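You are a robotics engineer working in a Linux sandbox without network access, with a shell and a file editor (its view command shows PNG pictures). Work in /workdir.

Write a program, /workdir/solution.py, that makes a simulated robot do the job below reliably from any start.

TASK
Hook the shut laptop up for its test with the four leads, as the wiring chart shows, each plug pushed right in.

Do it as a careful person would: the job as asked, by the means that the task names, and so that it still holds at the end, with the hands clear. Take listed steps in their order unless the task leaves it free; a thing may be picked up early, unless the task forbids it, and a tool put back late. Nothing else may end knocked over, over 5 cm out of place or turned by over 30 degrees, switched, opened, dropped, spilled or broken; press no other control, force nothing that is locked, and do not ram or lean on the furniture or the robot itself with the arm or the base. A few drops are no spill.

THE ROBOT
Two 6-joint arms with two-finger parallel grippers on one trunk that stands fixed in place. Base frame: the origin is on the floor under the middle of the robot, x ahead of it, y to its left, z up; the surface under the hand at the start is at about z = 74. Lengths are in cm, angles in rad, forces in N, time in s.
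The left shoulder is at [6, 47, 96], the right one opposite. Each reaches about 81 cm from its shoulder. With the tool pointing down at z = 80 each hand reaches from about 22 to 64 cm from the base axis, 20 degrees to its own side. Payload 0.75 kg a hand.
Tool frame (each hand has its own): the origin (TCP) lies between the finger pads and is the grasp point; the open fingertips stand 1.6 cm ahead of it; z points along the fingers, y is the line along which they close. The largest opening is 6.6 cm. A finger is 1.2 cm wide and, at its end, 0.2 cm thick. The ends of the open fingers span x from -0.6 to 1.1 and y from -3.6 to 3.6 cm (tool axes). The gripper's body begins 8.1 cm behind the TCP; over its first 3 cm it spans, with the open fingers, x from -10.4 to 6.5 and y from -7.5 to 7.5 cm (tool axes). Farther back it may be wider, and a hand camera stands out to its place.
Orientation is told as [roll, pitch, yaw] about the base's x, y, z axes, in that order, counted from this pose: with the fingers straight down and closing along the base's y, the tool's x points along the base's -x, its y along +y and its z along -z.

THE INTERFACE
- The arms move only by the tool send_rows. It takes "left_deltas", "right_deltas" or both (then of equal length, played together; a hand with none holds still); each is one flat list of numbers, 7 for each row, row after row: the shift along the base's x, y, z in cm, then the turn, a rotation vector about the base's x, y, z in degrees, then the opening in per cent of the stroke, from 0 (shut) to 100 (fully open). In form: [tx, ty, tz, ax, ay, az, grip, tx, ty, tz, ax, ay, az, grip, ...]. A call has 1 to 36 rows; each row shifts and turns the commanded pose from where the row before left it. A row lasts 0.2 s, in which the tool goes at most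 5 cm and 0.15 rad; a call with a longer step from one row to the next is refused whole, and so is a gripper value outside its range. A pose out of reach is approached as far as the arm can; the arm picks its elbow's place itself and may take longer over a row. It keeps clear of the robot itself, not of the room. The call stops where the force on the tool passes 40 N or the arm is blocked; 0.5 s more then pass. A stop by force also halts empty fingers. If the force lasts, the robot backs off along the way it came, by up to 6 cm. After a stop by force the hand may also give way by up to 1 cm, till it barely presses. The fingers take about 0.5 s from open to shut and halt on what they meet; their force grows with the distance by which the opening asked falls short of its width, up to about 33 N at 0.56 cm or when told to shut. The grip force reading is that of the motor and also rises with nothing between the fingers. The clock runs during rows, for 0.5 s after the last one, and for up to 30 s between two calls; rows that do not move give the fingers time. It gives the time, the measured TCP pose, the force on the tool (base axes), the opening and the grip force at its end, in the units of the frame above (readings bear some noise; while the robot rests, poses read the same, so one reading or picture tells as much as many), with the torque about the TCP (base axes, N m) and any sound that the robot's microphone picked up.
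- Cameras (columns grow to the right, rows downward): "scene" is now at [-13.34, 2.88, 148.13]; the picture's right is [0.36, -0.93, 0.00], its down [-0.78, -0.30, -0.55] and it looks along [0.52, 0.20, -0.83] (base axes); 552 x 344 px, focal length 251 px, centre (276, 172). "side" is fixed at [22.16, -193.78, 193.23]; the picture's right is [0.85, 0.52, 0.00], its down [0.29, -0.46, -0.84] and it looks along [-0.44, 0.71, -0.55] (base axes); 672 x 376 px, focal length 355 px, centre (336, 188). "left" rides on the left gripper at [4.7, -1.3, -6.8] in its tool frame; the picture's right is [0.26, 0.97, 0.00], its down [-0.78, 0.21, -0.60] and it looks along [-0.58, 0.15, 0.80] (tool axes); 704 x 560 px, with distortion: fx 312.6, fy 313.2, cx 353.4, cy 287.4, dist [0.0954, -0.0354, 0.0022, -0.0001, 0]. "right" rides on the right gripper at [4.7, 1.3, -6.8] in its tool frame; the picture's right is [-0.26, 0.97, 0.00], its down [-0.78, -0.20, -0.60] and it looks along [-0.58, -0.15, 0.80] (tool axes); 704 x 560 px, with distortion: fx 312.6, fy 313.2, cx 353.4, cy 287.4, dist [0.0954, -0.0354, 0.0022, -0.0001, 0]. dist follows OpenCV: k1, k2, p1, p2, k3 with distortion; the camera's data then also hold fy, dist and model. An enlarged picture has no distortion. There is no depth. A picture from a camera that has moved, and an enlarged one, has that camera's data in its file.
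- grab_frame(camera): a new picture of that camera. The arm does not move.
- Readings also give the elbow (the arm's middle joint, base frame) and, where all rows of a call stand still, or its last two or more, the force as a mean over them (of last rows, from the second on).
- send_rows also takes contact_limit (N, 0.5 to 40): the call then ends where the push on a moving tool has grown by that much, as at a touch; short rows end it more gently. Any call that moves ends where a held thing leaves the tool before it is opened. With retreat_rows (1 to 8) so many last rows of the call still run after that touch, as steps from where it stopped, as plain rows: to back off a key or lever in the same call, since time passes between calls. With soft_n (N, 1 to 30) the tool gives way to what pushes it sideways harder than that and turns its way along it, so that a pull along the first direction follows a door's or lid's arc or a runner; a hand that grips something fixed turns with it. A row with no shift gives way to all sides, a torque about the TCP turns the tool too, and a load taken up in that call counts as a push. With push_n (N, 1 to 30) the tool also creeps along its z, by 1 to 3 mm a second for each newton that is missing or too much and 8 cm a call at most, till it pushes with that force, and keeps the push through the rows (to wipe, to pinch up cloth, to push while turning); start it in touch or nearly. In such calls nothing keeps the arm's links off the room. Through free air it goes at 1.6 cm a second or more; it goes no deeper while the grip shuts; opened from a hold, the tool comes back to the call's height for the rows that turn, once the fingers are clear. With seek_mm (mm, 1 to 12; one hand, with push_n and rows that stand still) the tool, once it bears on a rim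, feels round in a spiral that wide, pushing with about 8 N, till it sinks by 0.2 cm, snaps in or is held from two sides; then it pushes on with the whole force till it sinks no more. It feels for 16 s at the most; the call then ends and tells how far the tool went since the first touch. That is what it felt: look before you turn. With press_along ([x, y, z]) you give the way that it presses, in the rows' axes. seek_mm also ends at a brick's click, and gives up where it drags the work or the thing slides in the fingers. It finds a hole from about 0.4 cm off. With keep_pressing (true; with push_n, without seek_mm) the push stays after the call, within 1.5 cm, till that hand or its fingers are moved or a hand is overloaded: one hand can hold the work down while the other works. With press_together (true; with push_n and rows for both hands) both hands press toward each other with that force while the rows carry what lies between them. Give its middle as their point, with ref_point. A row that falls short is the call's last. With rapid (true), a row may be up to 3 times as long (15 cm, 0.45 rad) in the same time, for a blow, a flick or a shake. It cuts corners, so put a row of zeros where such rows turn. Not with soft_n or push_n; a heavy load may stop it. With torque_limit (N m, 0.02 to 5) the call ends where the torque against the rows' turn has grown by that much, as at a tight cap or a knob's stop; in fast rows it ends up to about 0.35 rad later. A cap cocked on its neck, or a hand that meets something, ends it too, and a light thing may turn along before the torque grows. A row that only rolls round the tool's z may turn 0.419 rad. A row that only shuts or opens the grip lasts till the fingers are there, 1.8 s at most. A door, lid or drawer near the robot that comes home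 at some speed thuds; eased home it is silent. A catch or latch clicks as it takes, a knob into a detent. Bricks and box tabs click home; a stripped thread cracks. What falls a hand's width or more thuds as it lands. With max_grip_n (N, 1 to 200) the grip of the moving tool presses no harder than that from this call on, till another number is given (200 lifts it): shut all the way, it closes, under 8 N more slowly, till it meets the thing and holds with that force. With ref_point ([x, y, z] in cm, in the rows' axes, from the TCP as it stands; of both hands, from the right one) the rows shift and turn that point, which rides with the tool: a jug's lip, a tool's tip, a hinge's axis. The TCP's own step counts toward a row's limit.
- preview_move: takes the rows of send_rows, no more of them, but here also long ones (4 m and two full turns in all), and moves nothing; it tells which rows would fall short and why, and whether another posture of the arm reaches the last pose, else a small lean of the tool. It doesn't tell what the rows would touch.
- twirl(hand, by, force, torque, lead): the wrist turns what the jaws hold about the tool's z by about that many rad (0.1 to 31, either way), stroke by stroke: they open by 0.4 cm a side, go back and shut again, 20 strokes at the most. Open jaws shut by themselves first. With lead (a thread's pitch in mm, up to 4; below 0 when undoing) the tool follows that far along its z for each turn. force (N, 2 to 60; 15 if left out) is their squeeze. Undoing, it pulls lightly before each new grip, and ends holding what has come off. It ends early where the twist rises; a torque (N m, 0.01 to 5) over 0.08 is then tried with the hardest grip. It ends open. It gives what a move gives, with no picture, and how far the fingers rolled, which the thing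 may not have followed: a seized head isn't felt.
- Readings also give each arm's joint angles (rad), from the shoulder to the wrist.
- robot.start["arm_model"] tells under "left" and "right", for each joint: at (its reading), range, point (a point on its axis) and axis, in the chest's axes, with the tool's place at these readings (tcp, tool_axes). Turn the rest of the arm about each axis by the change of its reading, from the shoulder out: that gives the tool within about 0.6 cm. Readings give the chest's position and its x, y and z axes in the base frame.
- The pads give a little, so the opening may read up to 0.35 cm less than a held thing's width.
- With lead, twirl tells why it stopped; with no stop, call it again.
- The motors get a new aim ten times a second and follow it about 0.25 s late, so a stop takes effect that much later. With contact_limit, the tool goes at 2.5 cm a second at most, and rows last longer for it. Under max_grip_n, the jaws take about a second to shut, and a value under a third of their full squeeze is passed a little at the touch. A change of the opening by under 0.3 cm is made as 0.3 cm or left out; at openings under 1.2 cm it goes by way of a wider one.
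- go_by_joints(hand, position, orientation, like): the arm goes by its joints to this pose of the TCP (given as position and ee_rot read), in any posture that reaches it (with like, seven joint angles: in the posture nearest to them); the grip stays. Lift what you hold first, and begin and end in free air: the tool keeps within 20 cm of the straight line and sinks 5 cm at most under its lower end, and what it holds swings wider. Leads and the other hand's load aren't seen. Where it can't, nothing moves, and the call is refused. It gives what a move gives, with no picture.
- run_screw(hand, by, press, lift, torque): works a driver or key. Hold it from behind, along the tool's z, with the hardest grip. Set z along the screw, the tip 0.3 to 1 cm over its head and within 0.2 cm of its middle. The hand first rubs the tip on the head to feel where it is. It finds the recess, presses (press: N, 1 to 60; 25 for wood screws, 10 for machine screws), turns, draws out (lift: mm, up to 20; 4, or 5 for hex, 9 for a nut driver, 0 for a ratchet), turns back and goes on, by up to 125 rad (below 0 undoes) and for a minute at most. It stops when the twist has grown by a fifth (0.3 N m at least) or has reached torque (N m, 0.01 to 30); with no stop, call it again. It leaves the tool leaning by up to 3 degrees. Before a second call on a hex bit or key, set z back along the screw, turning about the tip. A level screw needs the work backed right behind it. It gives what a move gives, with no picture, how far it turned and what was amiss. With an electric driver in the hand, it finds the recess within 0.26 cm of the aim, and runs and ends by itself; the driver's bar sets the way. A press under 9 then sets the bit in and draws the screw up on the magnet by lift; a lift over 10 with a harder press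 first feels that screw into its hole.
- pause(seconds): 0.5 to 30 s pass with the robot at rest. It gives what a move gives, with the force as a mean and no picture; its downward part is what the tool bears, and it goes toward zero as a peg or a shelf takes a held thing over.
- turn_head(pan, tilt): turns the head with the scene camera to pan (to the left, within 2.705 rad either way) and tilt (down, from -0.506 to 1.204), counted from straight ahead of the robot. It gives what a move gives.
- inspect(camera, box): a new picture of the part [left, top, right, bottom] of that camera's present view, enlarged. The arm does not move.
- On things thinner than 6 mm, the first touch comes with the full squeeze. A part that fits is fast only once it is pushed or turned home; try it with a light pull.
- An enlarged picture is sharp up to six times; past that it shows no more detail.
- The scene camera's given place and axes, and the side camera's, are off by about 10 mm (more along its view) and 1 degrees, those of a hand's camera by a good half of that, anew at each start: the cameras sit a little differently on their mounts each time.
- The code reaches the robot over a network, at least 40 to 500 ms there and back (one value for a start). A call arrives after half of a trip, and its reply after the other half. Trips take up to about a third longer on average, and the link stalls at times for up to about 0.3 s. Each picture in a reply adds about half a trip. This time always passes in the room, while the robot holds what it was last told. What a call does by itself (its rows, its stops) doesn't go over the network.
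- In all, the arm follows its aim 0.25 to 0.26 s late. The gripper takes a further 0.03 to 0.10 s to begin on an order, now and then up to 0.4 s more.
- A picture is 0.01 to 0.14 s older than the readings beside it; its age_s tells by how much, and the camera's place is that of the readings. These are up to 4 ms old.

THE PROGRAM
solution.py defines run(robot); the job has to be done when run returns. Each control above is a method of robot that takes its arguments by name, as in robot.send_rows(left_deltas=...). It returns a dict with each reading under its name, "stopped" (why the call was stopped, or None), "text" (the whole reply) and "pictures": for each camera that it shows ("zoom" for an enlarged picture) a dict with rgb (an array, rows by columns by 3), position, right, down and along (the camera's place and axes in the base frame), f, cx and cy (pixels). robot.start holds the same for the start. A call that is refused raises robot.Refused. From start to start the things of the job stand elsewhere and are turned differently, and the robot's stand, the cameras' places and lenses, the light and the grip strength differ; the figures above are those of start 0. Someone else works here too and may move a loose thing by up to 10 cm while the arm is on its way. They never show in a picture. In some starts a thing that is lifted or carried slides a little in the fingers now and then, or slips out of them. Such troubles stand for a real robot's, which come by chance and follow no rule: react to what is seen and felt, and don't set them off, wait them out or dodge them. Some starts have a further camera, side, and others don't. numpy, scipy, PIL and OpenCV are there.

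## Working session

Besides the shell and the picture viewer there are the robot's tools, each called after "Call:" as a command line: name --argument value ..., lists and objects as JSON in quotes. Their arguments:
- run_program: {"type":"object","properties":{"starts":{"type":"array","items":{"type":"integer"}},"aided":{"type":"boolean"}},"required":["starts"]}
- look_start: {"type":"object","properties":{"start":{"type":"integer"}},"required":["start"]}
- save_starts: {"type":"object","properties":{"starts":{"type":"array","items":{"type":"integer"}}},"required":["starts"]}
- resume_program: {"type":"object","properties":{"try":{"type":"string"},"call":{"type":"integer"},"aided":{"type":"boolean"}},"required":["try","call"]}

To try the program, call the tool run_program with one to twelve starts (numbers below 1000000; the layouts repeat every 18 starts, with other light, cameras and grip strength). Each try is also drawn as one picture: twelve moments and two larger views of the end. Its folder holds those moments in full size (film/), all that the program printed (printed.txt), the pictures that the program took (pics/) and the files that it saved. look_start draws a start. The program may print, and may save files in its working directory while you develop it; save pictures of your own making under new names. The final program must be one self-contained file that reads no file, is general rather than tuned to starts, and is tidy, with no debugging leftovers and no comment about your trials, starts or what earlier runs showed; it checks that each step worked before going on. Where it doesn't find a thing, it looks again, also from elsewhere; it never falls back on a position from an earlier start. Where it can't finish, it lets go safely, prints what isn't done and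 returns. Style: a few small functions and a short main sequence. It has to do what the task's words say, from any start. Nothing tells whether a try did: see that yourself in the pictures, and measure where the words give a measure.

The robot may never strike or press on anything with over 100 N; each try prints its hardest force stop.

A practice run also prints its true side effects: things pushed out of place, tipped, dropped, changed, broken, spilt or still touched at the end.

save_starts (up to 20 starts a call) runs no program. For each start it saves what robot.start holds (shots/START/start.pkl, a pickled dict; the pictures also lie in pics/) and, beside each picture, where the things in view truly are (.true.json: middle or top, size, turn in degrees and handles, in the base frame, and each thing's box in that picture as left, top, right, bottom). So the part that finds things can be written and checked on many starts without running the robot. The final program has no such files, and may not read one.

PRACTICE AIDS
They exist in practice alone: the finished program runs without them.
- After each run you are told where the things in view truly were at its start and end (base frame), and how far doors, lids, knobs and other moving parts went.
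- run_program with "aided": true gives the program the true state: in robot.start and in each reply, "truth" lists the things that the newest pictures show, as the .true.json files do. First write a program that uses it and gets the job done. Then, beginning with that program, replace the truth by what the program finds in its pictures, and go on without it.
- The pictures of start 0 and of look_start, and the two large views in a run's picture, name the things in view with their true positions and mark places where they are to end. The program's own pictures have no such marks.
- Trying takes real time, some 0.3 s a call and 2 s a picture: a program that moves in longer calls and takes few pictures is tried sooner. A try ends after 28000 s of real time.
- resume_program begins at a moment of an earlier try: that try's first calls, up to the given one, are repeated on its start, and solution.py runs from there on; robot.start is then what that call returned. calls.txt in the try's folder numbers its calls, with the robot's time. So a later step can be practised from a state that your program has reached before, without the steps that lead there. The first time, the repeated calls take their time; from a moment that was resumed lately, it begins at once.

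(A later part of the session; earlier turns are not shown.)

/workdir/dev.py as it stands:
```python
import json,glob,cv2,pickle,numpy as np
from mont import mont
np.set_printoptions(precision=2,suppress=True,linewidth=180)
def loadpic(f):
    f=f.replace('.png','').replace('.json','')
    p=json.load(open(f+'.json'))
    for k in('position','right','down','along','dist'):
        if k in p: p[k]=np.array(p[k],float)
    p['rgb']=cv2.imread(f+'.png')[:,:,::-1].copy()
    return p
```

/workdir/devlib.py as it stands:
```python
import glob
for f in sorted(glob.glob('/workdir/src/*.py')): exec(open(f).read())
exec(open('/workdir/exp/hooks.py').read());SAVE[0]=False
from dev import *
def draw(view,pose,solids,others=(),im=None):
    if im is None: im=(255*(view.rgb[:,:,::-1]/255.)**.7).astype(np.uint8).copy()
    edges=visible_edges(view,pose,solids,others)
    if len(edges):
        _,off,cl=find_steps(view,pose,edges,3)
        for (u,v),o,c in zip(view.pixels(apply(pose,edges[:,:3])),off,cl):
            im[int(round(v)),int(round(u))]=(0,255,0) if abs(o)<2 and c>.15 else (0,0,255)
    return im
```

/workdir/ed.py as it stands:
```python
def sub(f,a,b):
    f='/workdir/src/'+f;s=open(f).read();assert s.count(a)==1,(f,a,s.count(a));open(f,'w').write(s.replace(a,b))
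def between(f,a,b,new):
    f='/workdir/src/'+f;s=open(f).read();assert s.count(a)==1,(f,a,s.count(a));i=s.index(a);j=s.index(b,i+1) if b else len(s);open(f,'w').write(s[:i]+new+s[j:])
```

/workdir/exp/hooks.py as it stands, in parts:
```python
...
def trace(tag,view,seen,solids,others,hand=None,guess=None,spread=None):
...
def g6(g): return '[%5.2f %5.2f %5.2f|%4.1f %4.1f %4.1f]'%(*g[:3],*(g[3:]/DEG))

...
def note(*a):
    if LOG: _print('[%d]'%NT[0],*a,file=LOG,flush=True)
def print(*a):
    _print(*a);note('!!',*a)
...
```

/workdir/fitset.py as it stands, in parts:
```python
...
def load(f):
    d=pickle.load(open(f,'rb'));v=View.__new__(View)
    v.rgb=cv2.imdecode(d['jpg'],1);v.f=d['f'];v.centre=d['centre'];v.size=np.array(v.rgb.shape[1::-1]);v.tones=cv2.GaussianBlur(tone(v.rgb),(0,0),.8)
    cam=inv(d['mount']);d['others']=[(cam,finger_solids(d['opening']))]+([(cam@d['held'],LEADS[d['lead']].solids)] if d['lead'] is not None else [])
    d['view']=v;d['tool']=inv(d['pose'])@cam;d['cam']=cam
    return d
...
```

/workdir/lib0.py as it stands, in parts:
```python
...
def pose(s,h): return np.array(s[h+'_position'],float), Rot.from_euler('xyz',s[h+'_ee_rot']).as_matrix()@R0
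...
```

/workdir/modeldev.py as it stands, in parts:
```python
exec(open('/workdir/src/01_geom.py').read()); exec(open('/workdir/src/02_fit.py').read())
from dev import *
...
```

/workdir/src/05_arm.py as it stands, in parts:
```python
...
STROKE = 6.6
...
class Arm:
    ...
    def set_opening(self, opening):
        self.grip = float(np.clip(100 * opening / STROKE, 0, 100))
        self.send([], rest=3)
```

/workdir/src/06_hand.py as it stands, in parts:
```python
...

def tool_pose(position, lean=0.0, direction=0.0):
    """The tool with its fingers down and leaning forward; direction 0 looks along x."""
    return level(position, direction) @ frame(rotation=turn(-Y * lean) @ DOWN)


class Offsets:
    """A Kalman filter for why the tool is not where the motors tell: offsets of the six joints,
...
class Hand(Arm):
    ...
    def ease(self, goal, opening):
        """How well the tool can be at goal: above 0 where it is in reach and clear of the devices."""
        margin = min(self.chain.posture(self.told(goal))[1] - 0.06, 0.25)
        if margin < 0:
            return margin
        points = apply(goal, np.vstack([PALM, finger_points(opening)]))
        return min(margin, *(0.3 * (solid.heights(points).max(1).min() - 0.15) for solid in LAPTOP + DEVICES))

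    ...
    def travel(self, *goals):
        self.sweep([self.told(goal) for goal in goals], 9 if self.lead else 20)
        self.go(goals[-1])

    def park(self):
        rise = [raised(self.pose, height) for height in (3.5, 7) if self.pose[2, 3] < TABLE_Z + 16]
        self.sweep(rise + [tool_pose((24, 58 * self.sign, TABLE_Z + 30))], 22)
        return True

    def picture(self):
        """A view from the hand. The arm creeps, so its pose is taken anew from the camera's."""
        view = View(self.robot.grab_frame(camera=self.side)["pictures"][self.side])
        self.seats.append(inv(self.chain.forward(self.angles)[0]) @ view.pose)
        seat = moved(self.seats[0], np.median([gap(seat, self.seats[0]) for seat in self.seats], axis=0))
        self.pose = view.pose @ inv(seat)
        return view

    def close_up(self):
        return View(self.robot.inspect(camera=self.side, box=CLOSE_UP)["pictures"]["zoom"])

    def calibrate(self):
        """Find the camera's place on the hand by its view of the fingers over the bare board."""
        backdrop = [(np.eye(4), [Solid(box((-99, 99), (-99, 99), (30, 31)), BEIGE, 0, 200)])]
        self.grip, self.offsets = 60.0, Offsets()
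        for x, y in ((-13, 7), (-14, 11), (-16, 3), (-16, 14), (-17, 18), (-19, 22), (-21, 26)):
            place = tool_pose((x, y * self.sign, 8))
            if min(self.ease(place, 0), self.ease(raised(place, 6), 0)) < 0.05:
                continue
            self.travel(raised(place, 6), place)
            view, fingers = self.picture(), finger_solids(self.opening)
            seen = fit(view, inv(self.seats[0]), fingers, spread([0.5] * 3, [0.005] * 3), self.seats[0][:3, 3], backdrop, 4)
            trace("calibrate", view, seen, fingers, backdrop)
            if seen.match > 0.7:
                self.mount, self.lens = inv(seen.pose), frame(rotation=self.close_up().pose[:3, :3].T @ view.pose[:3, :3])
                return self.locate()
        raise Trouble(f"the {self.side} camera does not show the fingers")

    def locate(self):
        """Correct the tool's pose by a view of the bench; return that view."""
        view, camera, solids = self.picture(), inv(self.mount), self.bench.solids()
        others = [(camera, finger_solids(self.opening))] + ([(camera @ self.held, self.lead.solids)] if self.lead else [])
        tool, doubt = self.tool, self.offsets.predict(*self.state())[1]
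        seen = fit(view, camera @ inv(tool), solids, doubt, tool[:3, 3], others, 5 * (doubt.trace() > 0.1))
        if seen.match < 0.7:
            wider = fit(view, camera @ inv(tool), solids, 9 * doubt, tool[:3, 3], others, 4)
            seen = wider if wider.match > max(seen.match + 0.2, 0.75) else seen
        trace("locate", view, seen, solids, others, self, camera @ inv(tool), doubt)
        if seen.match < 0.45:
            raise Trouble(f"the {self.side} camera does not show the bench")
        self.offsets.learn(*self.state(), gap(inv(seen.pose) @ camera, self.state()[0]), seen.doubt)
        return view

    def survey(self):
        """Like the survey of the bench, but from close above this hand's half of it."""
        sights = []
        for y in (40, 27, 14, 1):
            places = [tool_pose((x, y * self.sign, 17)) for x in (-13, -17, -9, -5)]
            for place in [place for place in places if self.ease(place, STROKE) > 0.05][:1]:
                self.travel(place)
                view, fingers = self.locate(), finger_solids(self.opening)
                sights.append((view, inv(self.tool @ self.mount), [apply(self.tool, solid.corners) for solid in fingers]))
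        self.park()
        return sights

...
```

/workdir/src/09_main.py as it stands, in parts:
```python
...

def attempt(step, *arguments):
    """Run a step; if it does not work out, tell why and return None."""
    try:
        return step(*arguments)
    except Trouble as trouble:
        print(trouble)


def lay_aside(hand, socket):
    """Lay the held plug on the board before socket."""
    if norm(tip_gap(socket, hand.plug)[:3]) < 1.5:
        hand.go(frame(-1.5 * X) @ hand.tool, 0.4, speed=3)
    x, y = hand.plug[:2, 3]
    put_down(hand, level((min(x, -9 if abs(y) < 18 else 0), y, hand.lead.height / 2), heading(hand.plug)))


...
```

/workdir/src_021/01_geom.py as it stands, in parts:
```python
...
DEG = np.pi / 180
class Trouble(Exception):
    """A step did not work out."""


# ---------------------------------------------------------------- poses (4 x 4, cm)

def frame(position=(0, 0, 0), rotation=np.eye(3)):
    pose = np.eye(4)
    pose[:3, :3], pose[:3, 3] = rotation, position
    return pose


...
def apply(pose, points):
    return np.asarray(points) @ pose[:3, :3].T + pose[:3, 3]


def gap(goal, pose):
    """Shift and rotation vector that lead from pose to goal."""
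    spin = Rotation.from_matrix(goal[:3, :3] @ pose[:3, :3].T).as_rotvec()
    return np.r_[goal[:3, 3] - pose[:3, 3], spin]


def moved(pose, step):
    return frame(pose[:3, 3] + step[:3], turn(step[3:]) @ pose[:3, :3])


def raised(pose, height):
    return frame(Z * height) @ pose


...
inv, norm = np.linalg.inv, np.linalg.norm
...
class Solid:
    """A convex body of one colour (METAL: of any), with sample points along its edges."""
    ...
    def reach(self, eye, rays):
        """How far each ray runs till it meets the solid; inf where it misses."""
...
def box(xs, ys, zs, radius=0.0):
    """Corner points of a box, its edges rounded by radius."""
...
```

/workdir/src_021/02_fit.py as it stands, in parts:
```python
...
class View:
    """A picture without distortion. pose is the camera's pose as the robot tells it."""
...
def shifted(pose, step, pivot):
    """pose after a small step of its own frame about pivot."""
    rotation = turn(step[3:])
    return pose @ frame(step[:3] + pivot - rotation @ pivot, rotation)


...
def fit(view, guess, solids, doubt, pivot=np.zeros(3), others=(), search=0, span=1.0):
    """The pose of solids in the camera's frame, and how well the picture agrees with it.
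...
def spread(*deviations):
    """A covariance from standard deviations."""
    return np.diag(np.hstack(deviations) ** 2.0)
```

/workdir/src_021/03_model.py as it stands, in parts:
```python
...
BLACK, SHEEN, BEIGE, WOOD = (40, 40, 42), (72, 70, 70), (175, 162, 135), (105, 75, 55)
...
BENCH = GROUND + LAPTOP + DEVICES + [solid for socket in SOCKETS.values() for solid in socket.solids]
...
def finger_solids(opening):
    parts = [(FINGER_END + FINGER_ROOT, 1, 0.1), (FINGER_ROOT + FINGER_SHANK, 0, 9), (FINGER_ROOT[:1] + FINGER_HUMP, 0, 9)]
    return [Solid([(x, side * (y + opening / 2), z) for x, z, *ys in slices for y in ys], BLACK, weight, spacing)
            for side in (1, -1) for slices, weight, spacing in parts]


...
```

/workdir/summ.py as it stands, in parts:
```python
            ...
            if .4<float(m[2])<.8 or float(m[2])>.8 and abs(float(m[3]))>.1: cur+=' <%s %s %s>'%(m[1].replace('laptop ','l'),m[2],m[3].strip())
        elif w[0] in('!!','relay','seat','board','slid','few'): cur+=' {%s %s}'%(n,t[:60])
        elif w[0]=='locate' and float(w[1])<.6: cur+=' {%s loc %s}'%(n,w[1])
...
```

Call:
run_program --starts '[4,7,8,0]' --aided true

```text
start 4: the program ran to its end; ended at 65 s after 54 calls; force stops 0; side effects: none; picture: runs/024_start4/film.png
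truly, at the start (base frame, cm): black power lead middle [29.0, 32.0, 75.1]; black power plug middle [31.4, 17.2, 75.4], turned 180.0 degrees; black power plug middle [26.4, 17.3, 75.4], turned 180.0 degrees; yellow network lead middle [38.4, 33.6, 75.1]; yellow network plug middle [40.8, 20.5, 75.4], turned 180.0 degrees; yellow network plug middle [35.8, 20.5, 75.4], turned 180.0 degrees; blue data lead middle [38.0, -32.1, 75.0]; blue data plug middle [40.6, -19.2, 75.3], turned 0.0 degrees; blue data plug middle [35.6, -19.2, 75.3], turned 0.0 degrees; red video lead middle [28.7, -30.3, 75.0]; red video plug middle [31.2, -15.7, 75.3], turned 0.0 degrees; red video plug middle [26.2, -15.6, 75.3], turned 0.0 degrees; network switch middle [50.9, 23.3, 77.7], turned -90.0 degrees; shut laptop middle [46.0, 0.7, 78.7], turned -90.0 degrees; beige work board middle [40.0, 0.8, 76.0], turned -90.0 degrees; wiring chart middle [64.4, 9.0, 88.7], turned -90.0 degrees
truly, at the end (base frame, cm): black power lead middle [29.0, 32.0, 75.1]; black power plug middle [31.4, 17.2, 75.4], turned 180.0 degrees; black power plug middle [26.4, 17.3, 75.4], turned 180.0 degrees; yellow network lead middle [38.4, 33.6, 75.1]; yellow network plug middle [40.8, 20.5, 75.4], turned 180.0 degrees; yellow network plug middle [35.8, 20.5, 75.4], turned 180.0 degrees; blue data lead middle [38.0, -32.1, 75.0]; blue data plug middle [40.6, -19.2, 75.3], turned 0.0 degrees; blue data plug middle [35.6, -19.2, 75.3], turned 0.0 degrees; red video lead middle [28.7, -30.3, 75.0]; red video plug middle [31.2, -15.7, 75.3], turned 0.0 degrees; red video plug middle [26.2, -15.6, 75.3], turned 0.0 degrees; power unit middle [51.0, 37.2, 78.1], turned -90.0 degrees; test monitor middle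 [50.6, -35.8, 82.1], turned -90.0 degrees

start 7: the program ran to its end; ended at 66 s after 54 calls; force stops 0; side effects: none; picture: runs/024_start7/film.png
truly, at the start (base frame, cm): black power lead middle [34.0, 38.4, 75.1]; black power plug middle [36.4, 23.7, 75.4], turned 180.0 degrees; black power plug middle [31.4, 23.7, 75.4], turned 180.0 degrees; yellow network lead middle [43.4, 40.1, 75.1]; yellow network plug middle [45.9, 27.0, 75.4], turned 180.0 degrees; yellow network plug middle [40.9, 27.0, 75.4], turned 180.0 degrees; blue data lead middle [43.1, -25.7, 75.0]; blue data plug middle [45.6, -12.7, 75.3], turned 0.0 degrees; blue data plug middle [40.6, -12.7, 75.3], turned 0.0 degrees; red video lead middle [33.7, -23.9, 75.0]; red video plug middle [36.3, -9.2, 75.3], turned 0.0 degrees; red video plug middle [31.3, -9.2, 75.3], turned 0.0 degrees; shut laptop middle [51.1, 7.2, 78.7], turned -90.0 degrees; beige work board middle [45.1, 7.2, 76.0], turned -90.0 degrees; drive dock middle [55.7, -15.4, 80.7], turned -90.0 degrees; network switch middle [56.0, 29.8, 77.7], turned -90.0 degrees
truly, at the end (base frame, cm): black power lead middle [34.0, 38.4, 75.1]; black power plug middle [36.4, 23.7, 75.4], turned 180.0 degrees; black power plug middle [31.4, 23.7, 75.4], turned 180.0 degrees; yellow network lead middle [43.4, 40.1, 75.1]; yellow network plug middle [45.9, 27.0, 75.4], turned 180.0 degrees; yellow network plug middle [40.9, 27.0, 75.4], turned 180.0 degrees; blue data lead middle [43.1, -25.7, 75.0]; blue data plug middle [45.6, -12.7, 75.3], turned 0.0 degrees; blue data plug middle [40.6, -12.7, 75.3], turned 0.0 degrees; red video lead middle [33.7, -23.9, 75.0]; red video plug middle [36.3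, -9.2, 75.3], turned 0.0 degrees; red video plug middle [31.3, -9.2, 75.3], turned 0.0 degrees; power unit middle [56.1, 43.7, 78.1], turned -90.0 degrees

start 8: the program ran to its end; ended at 76 s after 51 calls; force stops 0; side effects: none; picture: runs/024_start8/film.png
truly, at the start (base frame, cm): black power lead middle [42.9, 20.0, 75.1]; black power plug middle [45.6, 5.3, 75.4], turned -179.0 degrees; black power plug middle [40.6, 5.2, 75.4], turned -179.0 degrees; yellow network lead middle [52.3, 21.9, 75.1]; yellow network plug middle [54.9, 8.8, 75.4], turned -179.0 degrees; yellow network plug middle [49.9, 8.7, 75.4], turned -179.0 degrees; blue data lead middle [53.2, -43.9, 75.0]; blue data plug middle [55.5, -30.9, 75.3], turned 1.0 degrees; blue data plug middle [50.5, -31.0, 75.3], turned 1.0 degrees; red video lead middle [43.7, -42.3, 75.0]; red video plug middle [46.0, -27.6, 75.3], turned 1.0 degrees; red video plug middle [41.0, -27.6, 75.3], turned 1.0 degrees; shut laptop middle [60.5, -10.9, 78.7], turned -89.0 degrees; beige work board middle [54.5, -11.0, 76.0], turned -89.0 degrees; network switch middle [65.0, 11.7, 77.7], turned -89.0 degrees; drive dock middle [65.6, -33.5, 80.7], turned -89.0 degrees
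truly, at the end (base frame, cm): black power lead middle [42.9, 20.0, 75.1]; black power plug middle [45.6, 5.3, 75.4], turned -179.0 degrees; black power plug middle [40.6, 5.2, 75.4], turned -179.0 degrees; yellow network lead middle [52.3, 21.9, 75.1]; yellow network plug middle [54.9, 8.8, 75.4], turned -179.0 degrees; yellow network plug middle [49.9, 8.7, 75.4], turned -179.0 degrees; blue data lead middle [53.2, -43.9, 75.0]; blue data plug middle [55.5, -30.9, 75.3], turned 1.0 degrees; blue data plug middle [50.5, -31.0, 75.3], turned 1.0 degrees; red video lead middle [43.7, -42.3, 75.0]; red video plug middle [46.0, -27.6, 75.3], turned 1.0 degrees; red video plug middle [41.0, -27.6, 75.3], turned 1.0 degrees
left c3 -1.06

start 0: the program ran to its end; ended at 69 s after 54 calls; force stops 0; side effects: none; picture: runs/024_start0/film.png
truly, at the start (base frame, cm): black power lead middle [29.6, 41.2, 75.1]; black power plug middle [32.1, 26.4, 75.4], turned -180.0 degrees; black power plug middle [27.1, 26.4, 75.4], turned 180.0 degrees; yellow network lead middle [39.0, 42.9, 75.1]; yellow network plug middle [41.5, 29.8, 75.4], turned 180.0 degrees; yellow network plug middle [36.5, 29.8, 75.4], turned -180.0 degrees; blue data lead middle [39.0, -22.9, 75.0]; blue data plug middle [41.5, -10.0, 75.3], turned 0.0 degrees; blue data plug middle [36.5, -10.0, 75.3], turned 0.0 degrees; red video lead middle [29.6, -21.2, 75.0]; red video plug middle [32.1, -6.5, 75.3], turned 0.0 degrees; red video plug middle [27.1, -6.5, 75.3], turned 0.0 degrees; shut laptop middle [46.8, 10.0, 78.7], turned -90.0 degrees; beige work board middle [40.8, 10.0, 76.0], turned -90.0 degrees; network switch middle [51.6, 32.6, 77.7], turned -90.0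 degrees; drive dock middle [51.6, -12.6, 80.7], turned -90.0 degrees
truly, at the end (base frame, cm): black power lead middle [29.6, 41.2, 75.1]; black power plug middle [32.1, 26.4, 75.4], turned -180.0 degrees; black power plug middle [27.1, 26.4, 75.4], turned 180.0 degrees; yellow network lead middle [39.0, 42.9, 75.1]; yellow network plug middle [41.5, 29.8, 75.4], turned 180.0 degrees; yellow network plug middle [36.5, 29.8, 75.4], turned -180.0 degrees; blue data lead middle [39.0, -22.9, 75.0]; blue data plug middle [41.5, -10.0, 75.3], turned 0.0 degrees; blue data plug middle [36.5, -10.0, 75.3], turned 0.0 degrees; red video lead middle [29.6, -21.2, 75.0]; red video plug middle [32.1, -6.5, 75.3], turned 0.0 degrees; red video plug middle [27.1, -6.5, 75.3], turned 0.0 degrees; power unit middle [51.6, 46.5, 78.1], turned -90.0 degrees
```

```bash
cd /workdir && cat > t25.py <<'EOF'
from devlib import *
backdrop = [(np.eye(4), [Solid(box((-99, 99), (-99, 99), (30, 31)), BEIGE, 0, 200)])]
ims=[];OUT=[]
for st in (4,7,8,0):
    D=pickle.load(open(f'runs/024_start{st}/cal.pkl','rb'));M={}
    for d in D:
        view=View(d['pic']);fing=finger_solids(max(d['opening'],0))
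        if d['tag'][0]=='c':
            s=fit(view, inv(d['seat']), fing, spread([0.6] * 3, [0.005] * 3), d['seat'][:3, 3], backdrop, 4)
            print(st,d['side'][0],d['tag'],'%.2f %.2f'%(d['opening'],s.match),g6(gap(inv(s.pose),d['seat'])),np.sqrt(np.diag(s.doubt))[:3].round(3))
            if d['tag']=='c1': M[d['side']]=s.pose
            if st==7 and d['side']=='right': ims.append(draw(view,s.pose,fing,backdrop))
        else:
            cam=M[d['side']];others=[(cam,fing)];guess=cam@inv(d['tool']);rng=np.random.default_rng(1);best=None;pivot=d['tool'][:3,3]
            for i in range(8):
                g=guess if i==0 else shifted(guess,rng.multivariate_normal(np.zeros(6),d['doubt']*.5),pivot)
                s=fit(view,g,BENCH,d['doubt'],pivot,others,5)
                if best is None or s.match>best.match: best=s
                if best.match>.88: break
            OUT.append((d['tag'],view,best.pose,d['doubt'],pivot,others))
            print('      ',d['tag'],i,'%.2f'%best.match,end='\n' if d['tag']=='v4' else '')
            if st==7 and d['side']=='right': ims.append(draw(view,best.pose,BENCH,others))
pickle.dump(OUT,open('/tmp/first3.pkl','wb'))
ims=[cv2.resize(i[::-1,::-1],None,fx=.6,fy=.6,interpolation=cv2.INTER_AREA) for i in ims]
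cv2.imwrite('v/a.png',np.vstack([np.hstack(ims[:4]),np.hstack(ims[4:])]))
EOF
OMP_NUM_THREADS=1 python3 t25.py
```

```text
4 l c1 3.99 0.93 [ 0.53  0.18 -0.49| 0.0 -0.1 -0.1] [0.03 0.04 0.06]
4 l c2 2.31 0.94 [ 0.57  0.18 -0.56| 0.0 -0.1 -0.0] [0.04 0.04 0.1 ]
4 l c3 3.99 0.90 [ 0.53  0.18 -0.49| 0.0 -0.1 -0.1] [0.03 0.04 0.06]
4 l c4 5.61 0.95 [ 0.56  0.17 -0.54| 0.0 -0.1 -0.1] [0.03 0.04 0.05]Traceback (most recent call last):
  File "/workdir/t25.py", line 21, in <module>
    print('      ',d['tag'],i,'%.2f'%best.match,end='\n' if d['tag']=='v4' else '')
    ~~~~~^^^^^^^^^^^^^^^^^^^^^^^^^^^^^^^^^^^^^^^^^^^^^^^^^^^^^^^^^^^^^^^^^^^^^^^^^^
TypeError: print() got an unexpected keyword argument 'end'
```

View /workdir/v/a.png

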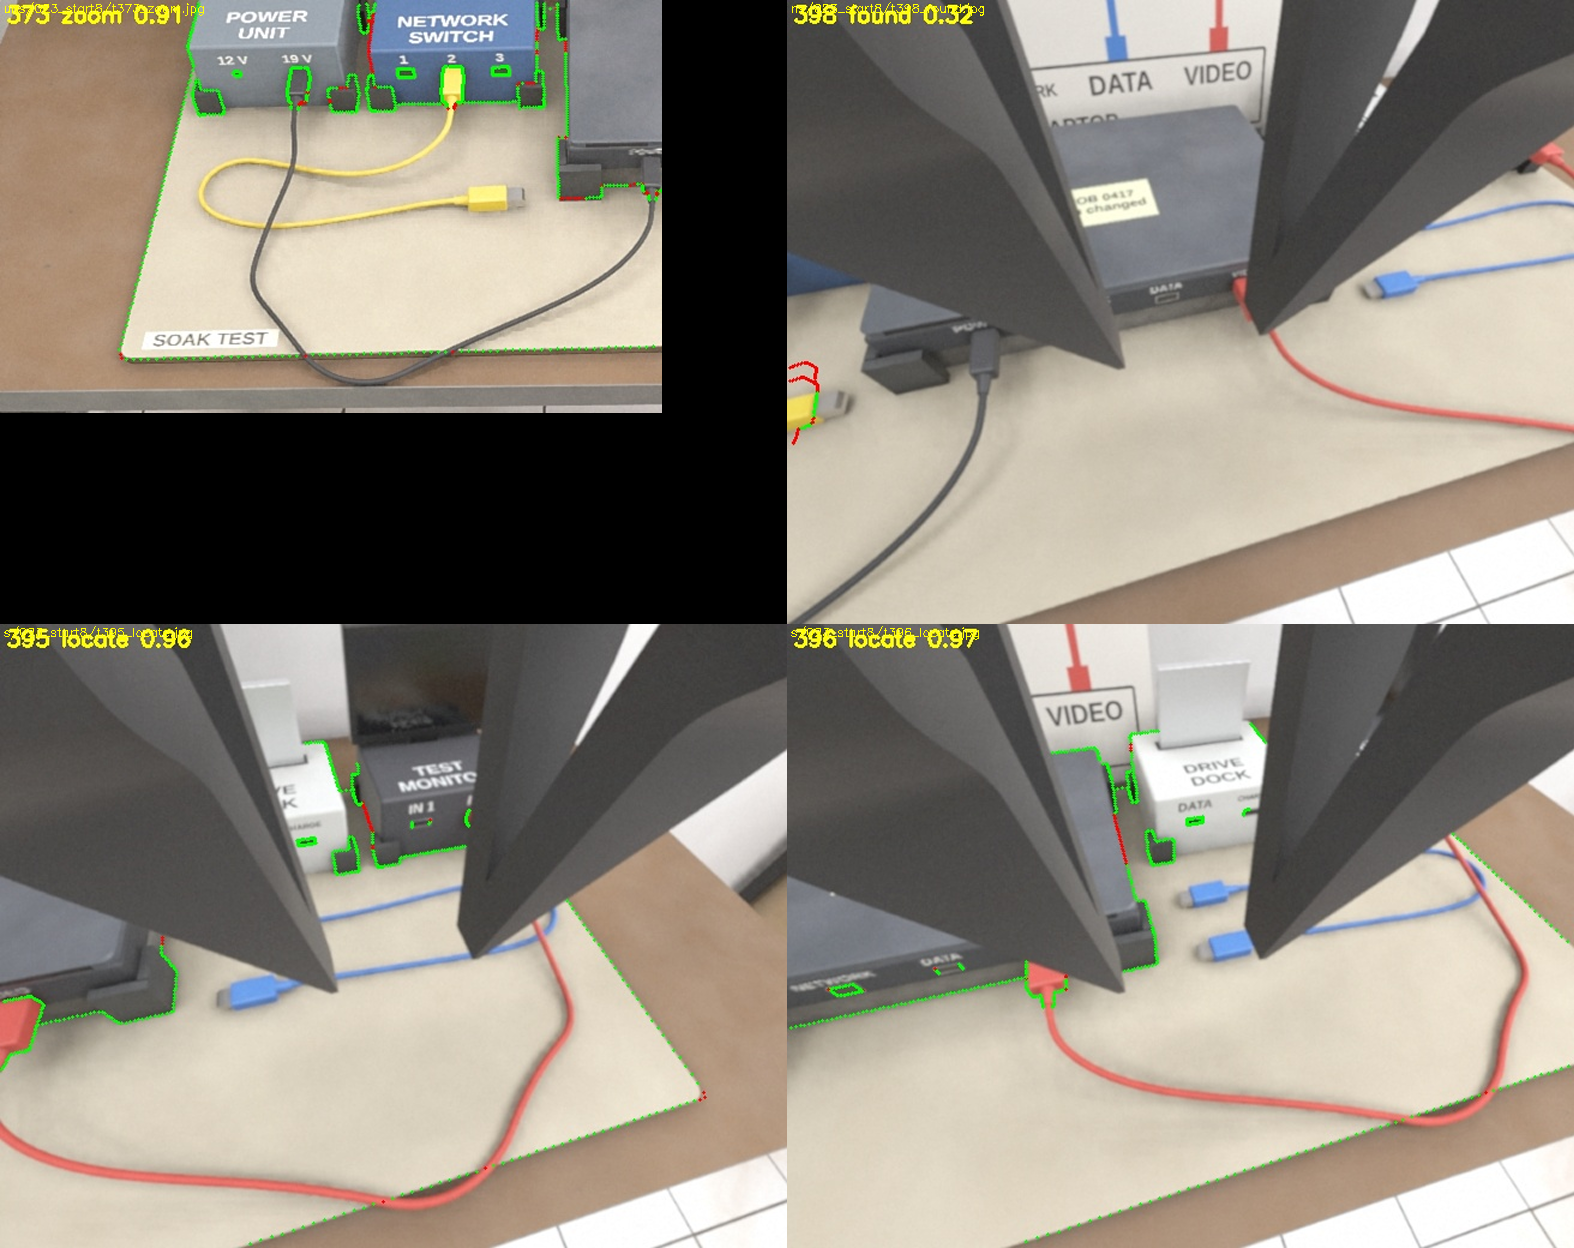

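```bash
cd /workdir && echo "del print" >> devlib.py && sed -i "s/,np.sqrt(np.diag(s.doubt))\[:3\].round(3))/)/" t25.py && OMP_NUM_THREADS=1 python3 t25.py
```

```text
4 l c1 3.99 0.93 [ 0.53  0.18 -0.49| 0.0 -0.1 -0.1]
4 l c2 2.31 0.94 [ 0.57  0.18 -0.56| 0.0 -0.1 -0.0]
4 l c3 3.99 0.90 [ 0.53  0.18 -0.49| 0.0 -0.1 -0.1]
4 l c4 5.61 0.95 [ 0.56  0.17 -0.54| 0.0 -0.1 -0.1]
       v1 0 0.90       v2 0 0.97       v3 0 0.90       v4 0 0.92
4 r c1 3.99 1.00 [-0.66 -0.30  0.45|-0.1  0.1  0.1]
4 r c2 2.31 1.00 [-0.63 -0.30  0.39|-0.1  0.1  0.1]
4 r c3 3.99 0.97 [-0.66 -0.30  0.44|-0.1  0.1  0.1]
4 r c4 5.61 1.00 [-0.64 -0.29  0.40|-0.1  0.1  0.1]
       v1 0 0.94       v2 0 0.95       v3 0 0.96       v4 0 0.97
7 l c1 3.99 0.97 [-0.54 -0.14 -0.07| 0.1  0.0 -0.0]
7 l c2 2.31 0.98 [-0.51 -0.14 -0.15| 0.1  0.1 -0.0]
7 l c3 3.99 0.97 [-0.53 -0.13 -0.08| 0.1  0.0 -0.0]
7 l c4 5.61 0.98 [-0.52 -0.14 -0.12| 0.1  0.0 -0.0]
       v1 0 0.94       v2 0 0.95       v3 0 0.93       v4 0 0.93
7 r c1 3.99 1.00 [ 0.70  0.54 -0.67| 0.0  0.2 -0.0]
7 r c2 2.31 0.99 [ 0.68  0.52 -0.59| 0.0  0.1 -0.0]
7 r c3 3.99 0.98 [ 0.71  0.54 -0.67| 0.0  0.2 -0.1]
7 r c4 5.61 1.00 [ 0.73  0.55 -0.73| 0.0  0.2 -0.1]
       v1 0 0.97       v2 0 0.96       v3 0 0.95       v4 0 0.95
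8 l c1 4.01 0.99 [-0.89  0.73  0.18| 0.2 -0.0 -0.4]
8 l c2 2.30 0.98 [-0.89  0.74  0.19| 0.2 -0.0 -0.3]
8 l c4 5.59 0.92 [-0.90  0.73  0.25| 0.2 -0.1 -0.4]
       v1 0 0.95       v2 0 0.95       v3 0 0.95       v4 0 0.94
8 r c1 4.01 0.97 [-0.37  0.13  1.38| 0.2  0.0 -0.1]
8 r c2 2.30 0.89 [-0.38  0.12  1.41| 0.2  0.0 -0.1]
8 r c3 4.01 0.93 [-0.37  0.12  1.39| 0.2  0.0 -0.1]
8 r c4 5.59 0.95 [-0.39  0.11  1.41| 0.2  0.0 -0.1]
       v1 0 0.95       v2 0 0.96       v3 0 0.94       v4 0 0.92
0 l c1 4.00 0.95 [-0.21  0.00 -0.19|-0.0  0.1 -0.0]
0 l c2 2.32 0.96 [-0.17 -0.01 -0.27|-0.0  0.1  0.0]
0 l c3 4.00 0.96 [-0.20  0.00 -0.20|-0.0  0.1  0.0]
0 l c4 5.60 0.98 [-0.20  0.00 -0.20|-0.0  0.1  0.0]
       v1 0 0.93       v2 0 0.94       v3 0 0.94       v4 0 0.92
0 r c1 4.00 1.00 [ 0.12  0.24 -0.55| 0.1 -0.0 -0.0]
0 r c2 2.32 0.98 [ 0.12  0.23 -0.54| 0.1 -0.0 -0.1]
0 r c3 4.00 0.96 [ 0.13  0.24 -0.56| 0.1 -0.0 -0.1]
0 r c4 5.60 1.00 [ 0.13  0.24 -0.57| 0.1 -0.0 -0.0]
       v1 0 0.92       v2 0 0.98       v3 0 0.93       v4 0 0.91
```

```bash
cd /workdir && cat > t26.py <<'EOF'
from devlib import *
import sys
C=pickle.load(open('/tmp/first3.pkl','rb'))
for n in sys.argv[1:]:
    rng=np.random.default_rng(5);ok=0;N=0;t0=time.time();bad=[]
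    for name,view,true,doubt,pivot,others in C:
        if name!=n: continue
        for i in range(8):
            g=shifted(true,rng.multivariate_normal(np.zeros(6),doubt),pivot)
            s=fit(view,g,BENCH,doubt,pivot,others,5);N+=1
            e=norm(gap(inv(s.pose),inv(true))[:3])
            if e<.3: ok+=1
            else: bad.append('%.2f/%.1f'%(s.match,e))
    print(n,ok,N,'%.2fs'%((time.time()-t0)/N),sorted(bad)[::-1][:12])
EOF
export OMP_NUM_THREADS=1; (python3 t26.py v1 v2 > o1.txt 2>&1 & python3 t26.py v3 v4 > o2.txt 2>&1; wait); cat o1.txt o2.txt
```

```text
v1 63 64 0.52s ['0.80/1.9']
v2 64 64 0.59s []
v3 63 64 0.47s ['0.72/3.4']
v4 64 64 0.58s []
```

View /workdir/v/a.png

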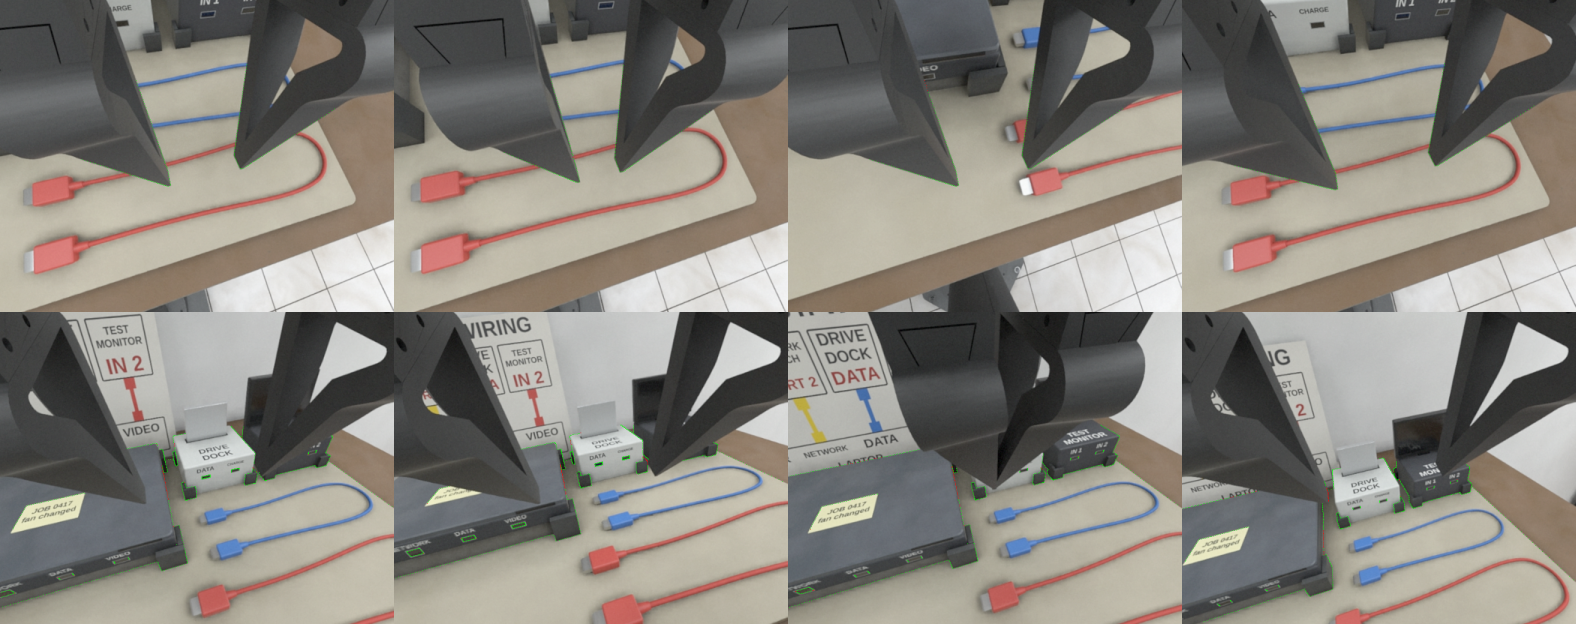

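```bash
cd /workdir && cat > e1.py <<'EOF'
from ed import *
sub('01_geom.py','''def raised(pose, height):''','''def median_pose(poses):
    return moved(poses[0], np.median([gap(pose, poses[0]) for pose in poses], axis=0))


def raised(pose, height):''')
sub('01_geom.py','''    """A step did not work out."""
''','''    """A step did not work out."""


def attempt(step, *arguments):
    """Run a step; if it does not work out, tell why and return None."""
    try:
        return step(*arguments)
    except Trouble as trouble:
        print(trouble)
''')
between('09_main.py','def attempt(step','def lay_aside','')
sub('06_hand.py','''        seat = moved(self.seats[0], np.median([gap(seat, self.seats[0]) for seat in self.seats], axis=0))
        self.pose = view.pose @ inv(seat)
''','''        self.pose = view.pose @ inv(median_pose(self.seats))
''')
between('06_hand.py','    def calibrate(self):','''        view, camera, solids = self.picture()''','''    def tour(self, places):
        """Stop at each of places that is in easy reach."""
        for x, y, z, lean in places:
            place = tool_pose((x, y * self.sign, z), lean * DEG)
            if self.ease(place, STROKE) > 0.05:
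                self.travel(place)
                yield

    def find_mount(self):
        """Find the camera's place on the hand by its views of the fingers over the bare board."""
        backdrop = [(np.eye(4), [Solid(box((-99, 99), (-99, 99), (30, 31)), BEIGE, 0, 200)])]
        seat, fits = self.seats[0], []
        for opening in (5.6, 4.0, 2.3):
            self.set_opening(opening)
            view, fingers = self.picture(), finger_solids(self.opening)
            fits.append(fit(view, inv(seat), fingers, spread([0.6] * 3, [0.005] * 3), seat[:3, 3], backdrop, 4))
            trace("calibrate", view, fits[-1], fingers, backdrop)
        self.mount = median_pose([inv(seen.pose) for seen in fits])
        self.lens = frame(rotation=self.close_up().pose[:3, :3].T @ view.pose[:3, :3])
        note("mount", [round(seen.match, 2) for seen in fits], [round(norm(gap(inv(seen.pose), self.mount)), 2) for seen in fits])
        return np.median([seen.match for seen in fits]) > 0.8

    def calibrate(self):
        self.offsets = Offsets()
        if not any(self.find_mount() for _ in self.tour(FINGER_VIEWS)):
            raise Trouble(f"the {self.side} camera does not show the fingers")
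        self.grip = 100.0
        if not any(attempt(self.locate, 0.8) for _ in self.tour(BENCH_VIEWS)):
            raise Trouble(f"the {self.side} hand does not find its place")

    def locate(self, least_match=0.45):
        """Correct the tool's pose by a view of the bench; return that view."""
''')
sub('06_hand.py','if seen.match < 0.45:','if seen.match < least_match:')
between('06_hand.py','''        for y in (40, 27, 14, 1):''','''        self.park()
        return sights''','''        for _ in self.tour(SURVEY_VIEWS):
            view, fingers = self.locate(), finger_solids(self.opening)
            sights.append((view, inv(self.tool @ self.mount), [apply(self.tool, solid.corners) for solid in fingers]))
''')
sub('06_hand.py','''

def tool_pose(''','''
# Places to look from: x, y (towards the hand's own side), z and the tool's lean in degrees.
FINGER_VIEWS = [(-12, 27, 9, -20), (-12, 33, 9, -20), (-13, 21, 9, -15), (-9, 30, 10, -8), (-14, 12, 9, -20)]
BENCH_VIEWS = [(-14, 16, 14, 25), (-12, 22, 22, 20), (-9, 16, 18, 15), (-12, 8, 20, 20)]
SURVEY_VIEWS = [(-13, 38, 17, 5), (-7, 28, 17, 5), (-15, 22, 17, 5), (-13, 10, 17, 12), (-13, -2, 17, 12)]


def tool_pose(''')
EOF
python3 e1.py && python3 build.py exp/hooks.py && sed -i "s/elif w\[0\] in('!!'/elif w[0]=='mount': cur+=' '+t if min(eval(t[6:].split('] ')[0]+']'))<.85 or max(map(float,re.findall(r'(\\\\d\\\\.\\\\d+)',t.split('] ')[1])))>.12 else ''\n        elif w[0] in('!!'/" summ.py && grep -n mount summ.py
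```

```text
24:        elif w[0]=='mount': cur+=' '+t if min(eval(t[6:].split('] ')[0]+']'))<.85 or max(map(float,re.findall(r'(\d\.\d+)',t.split('] ')[1])))>.12 else ''
```

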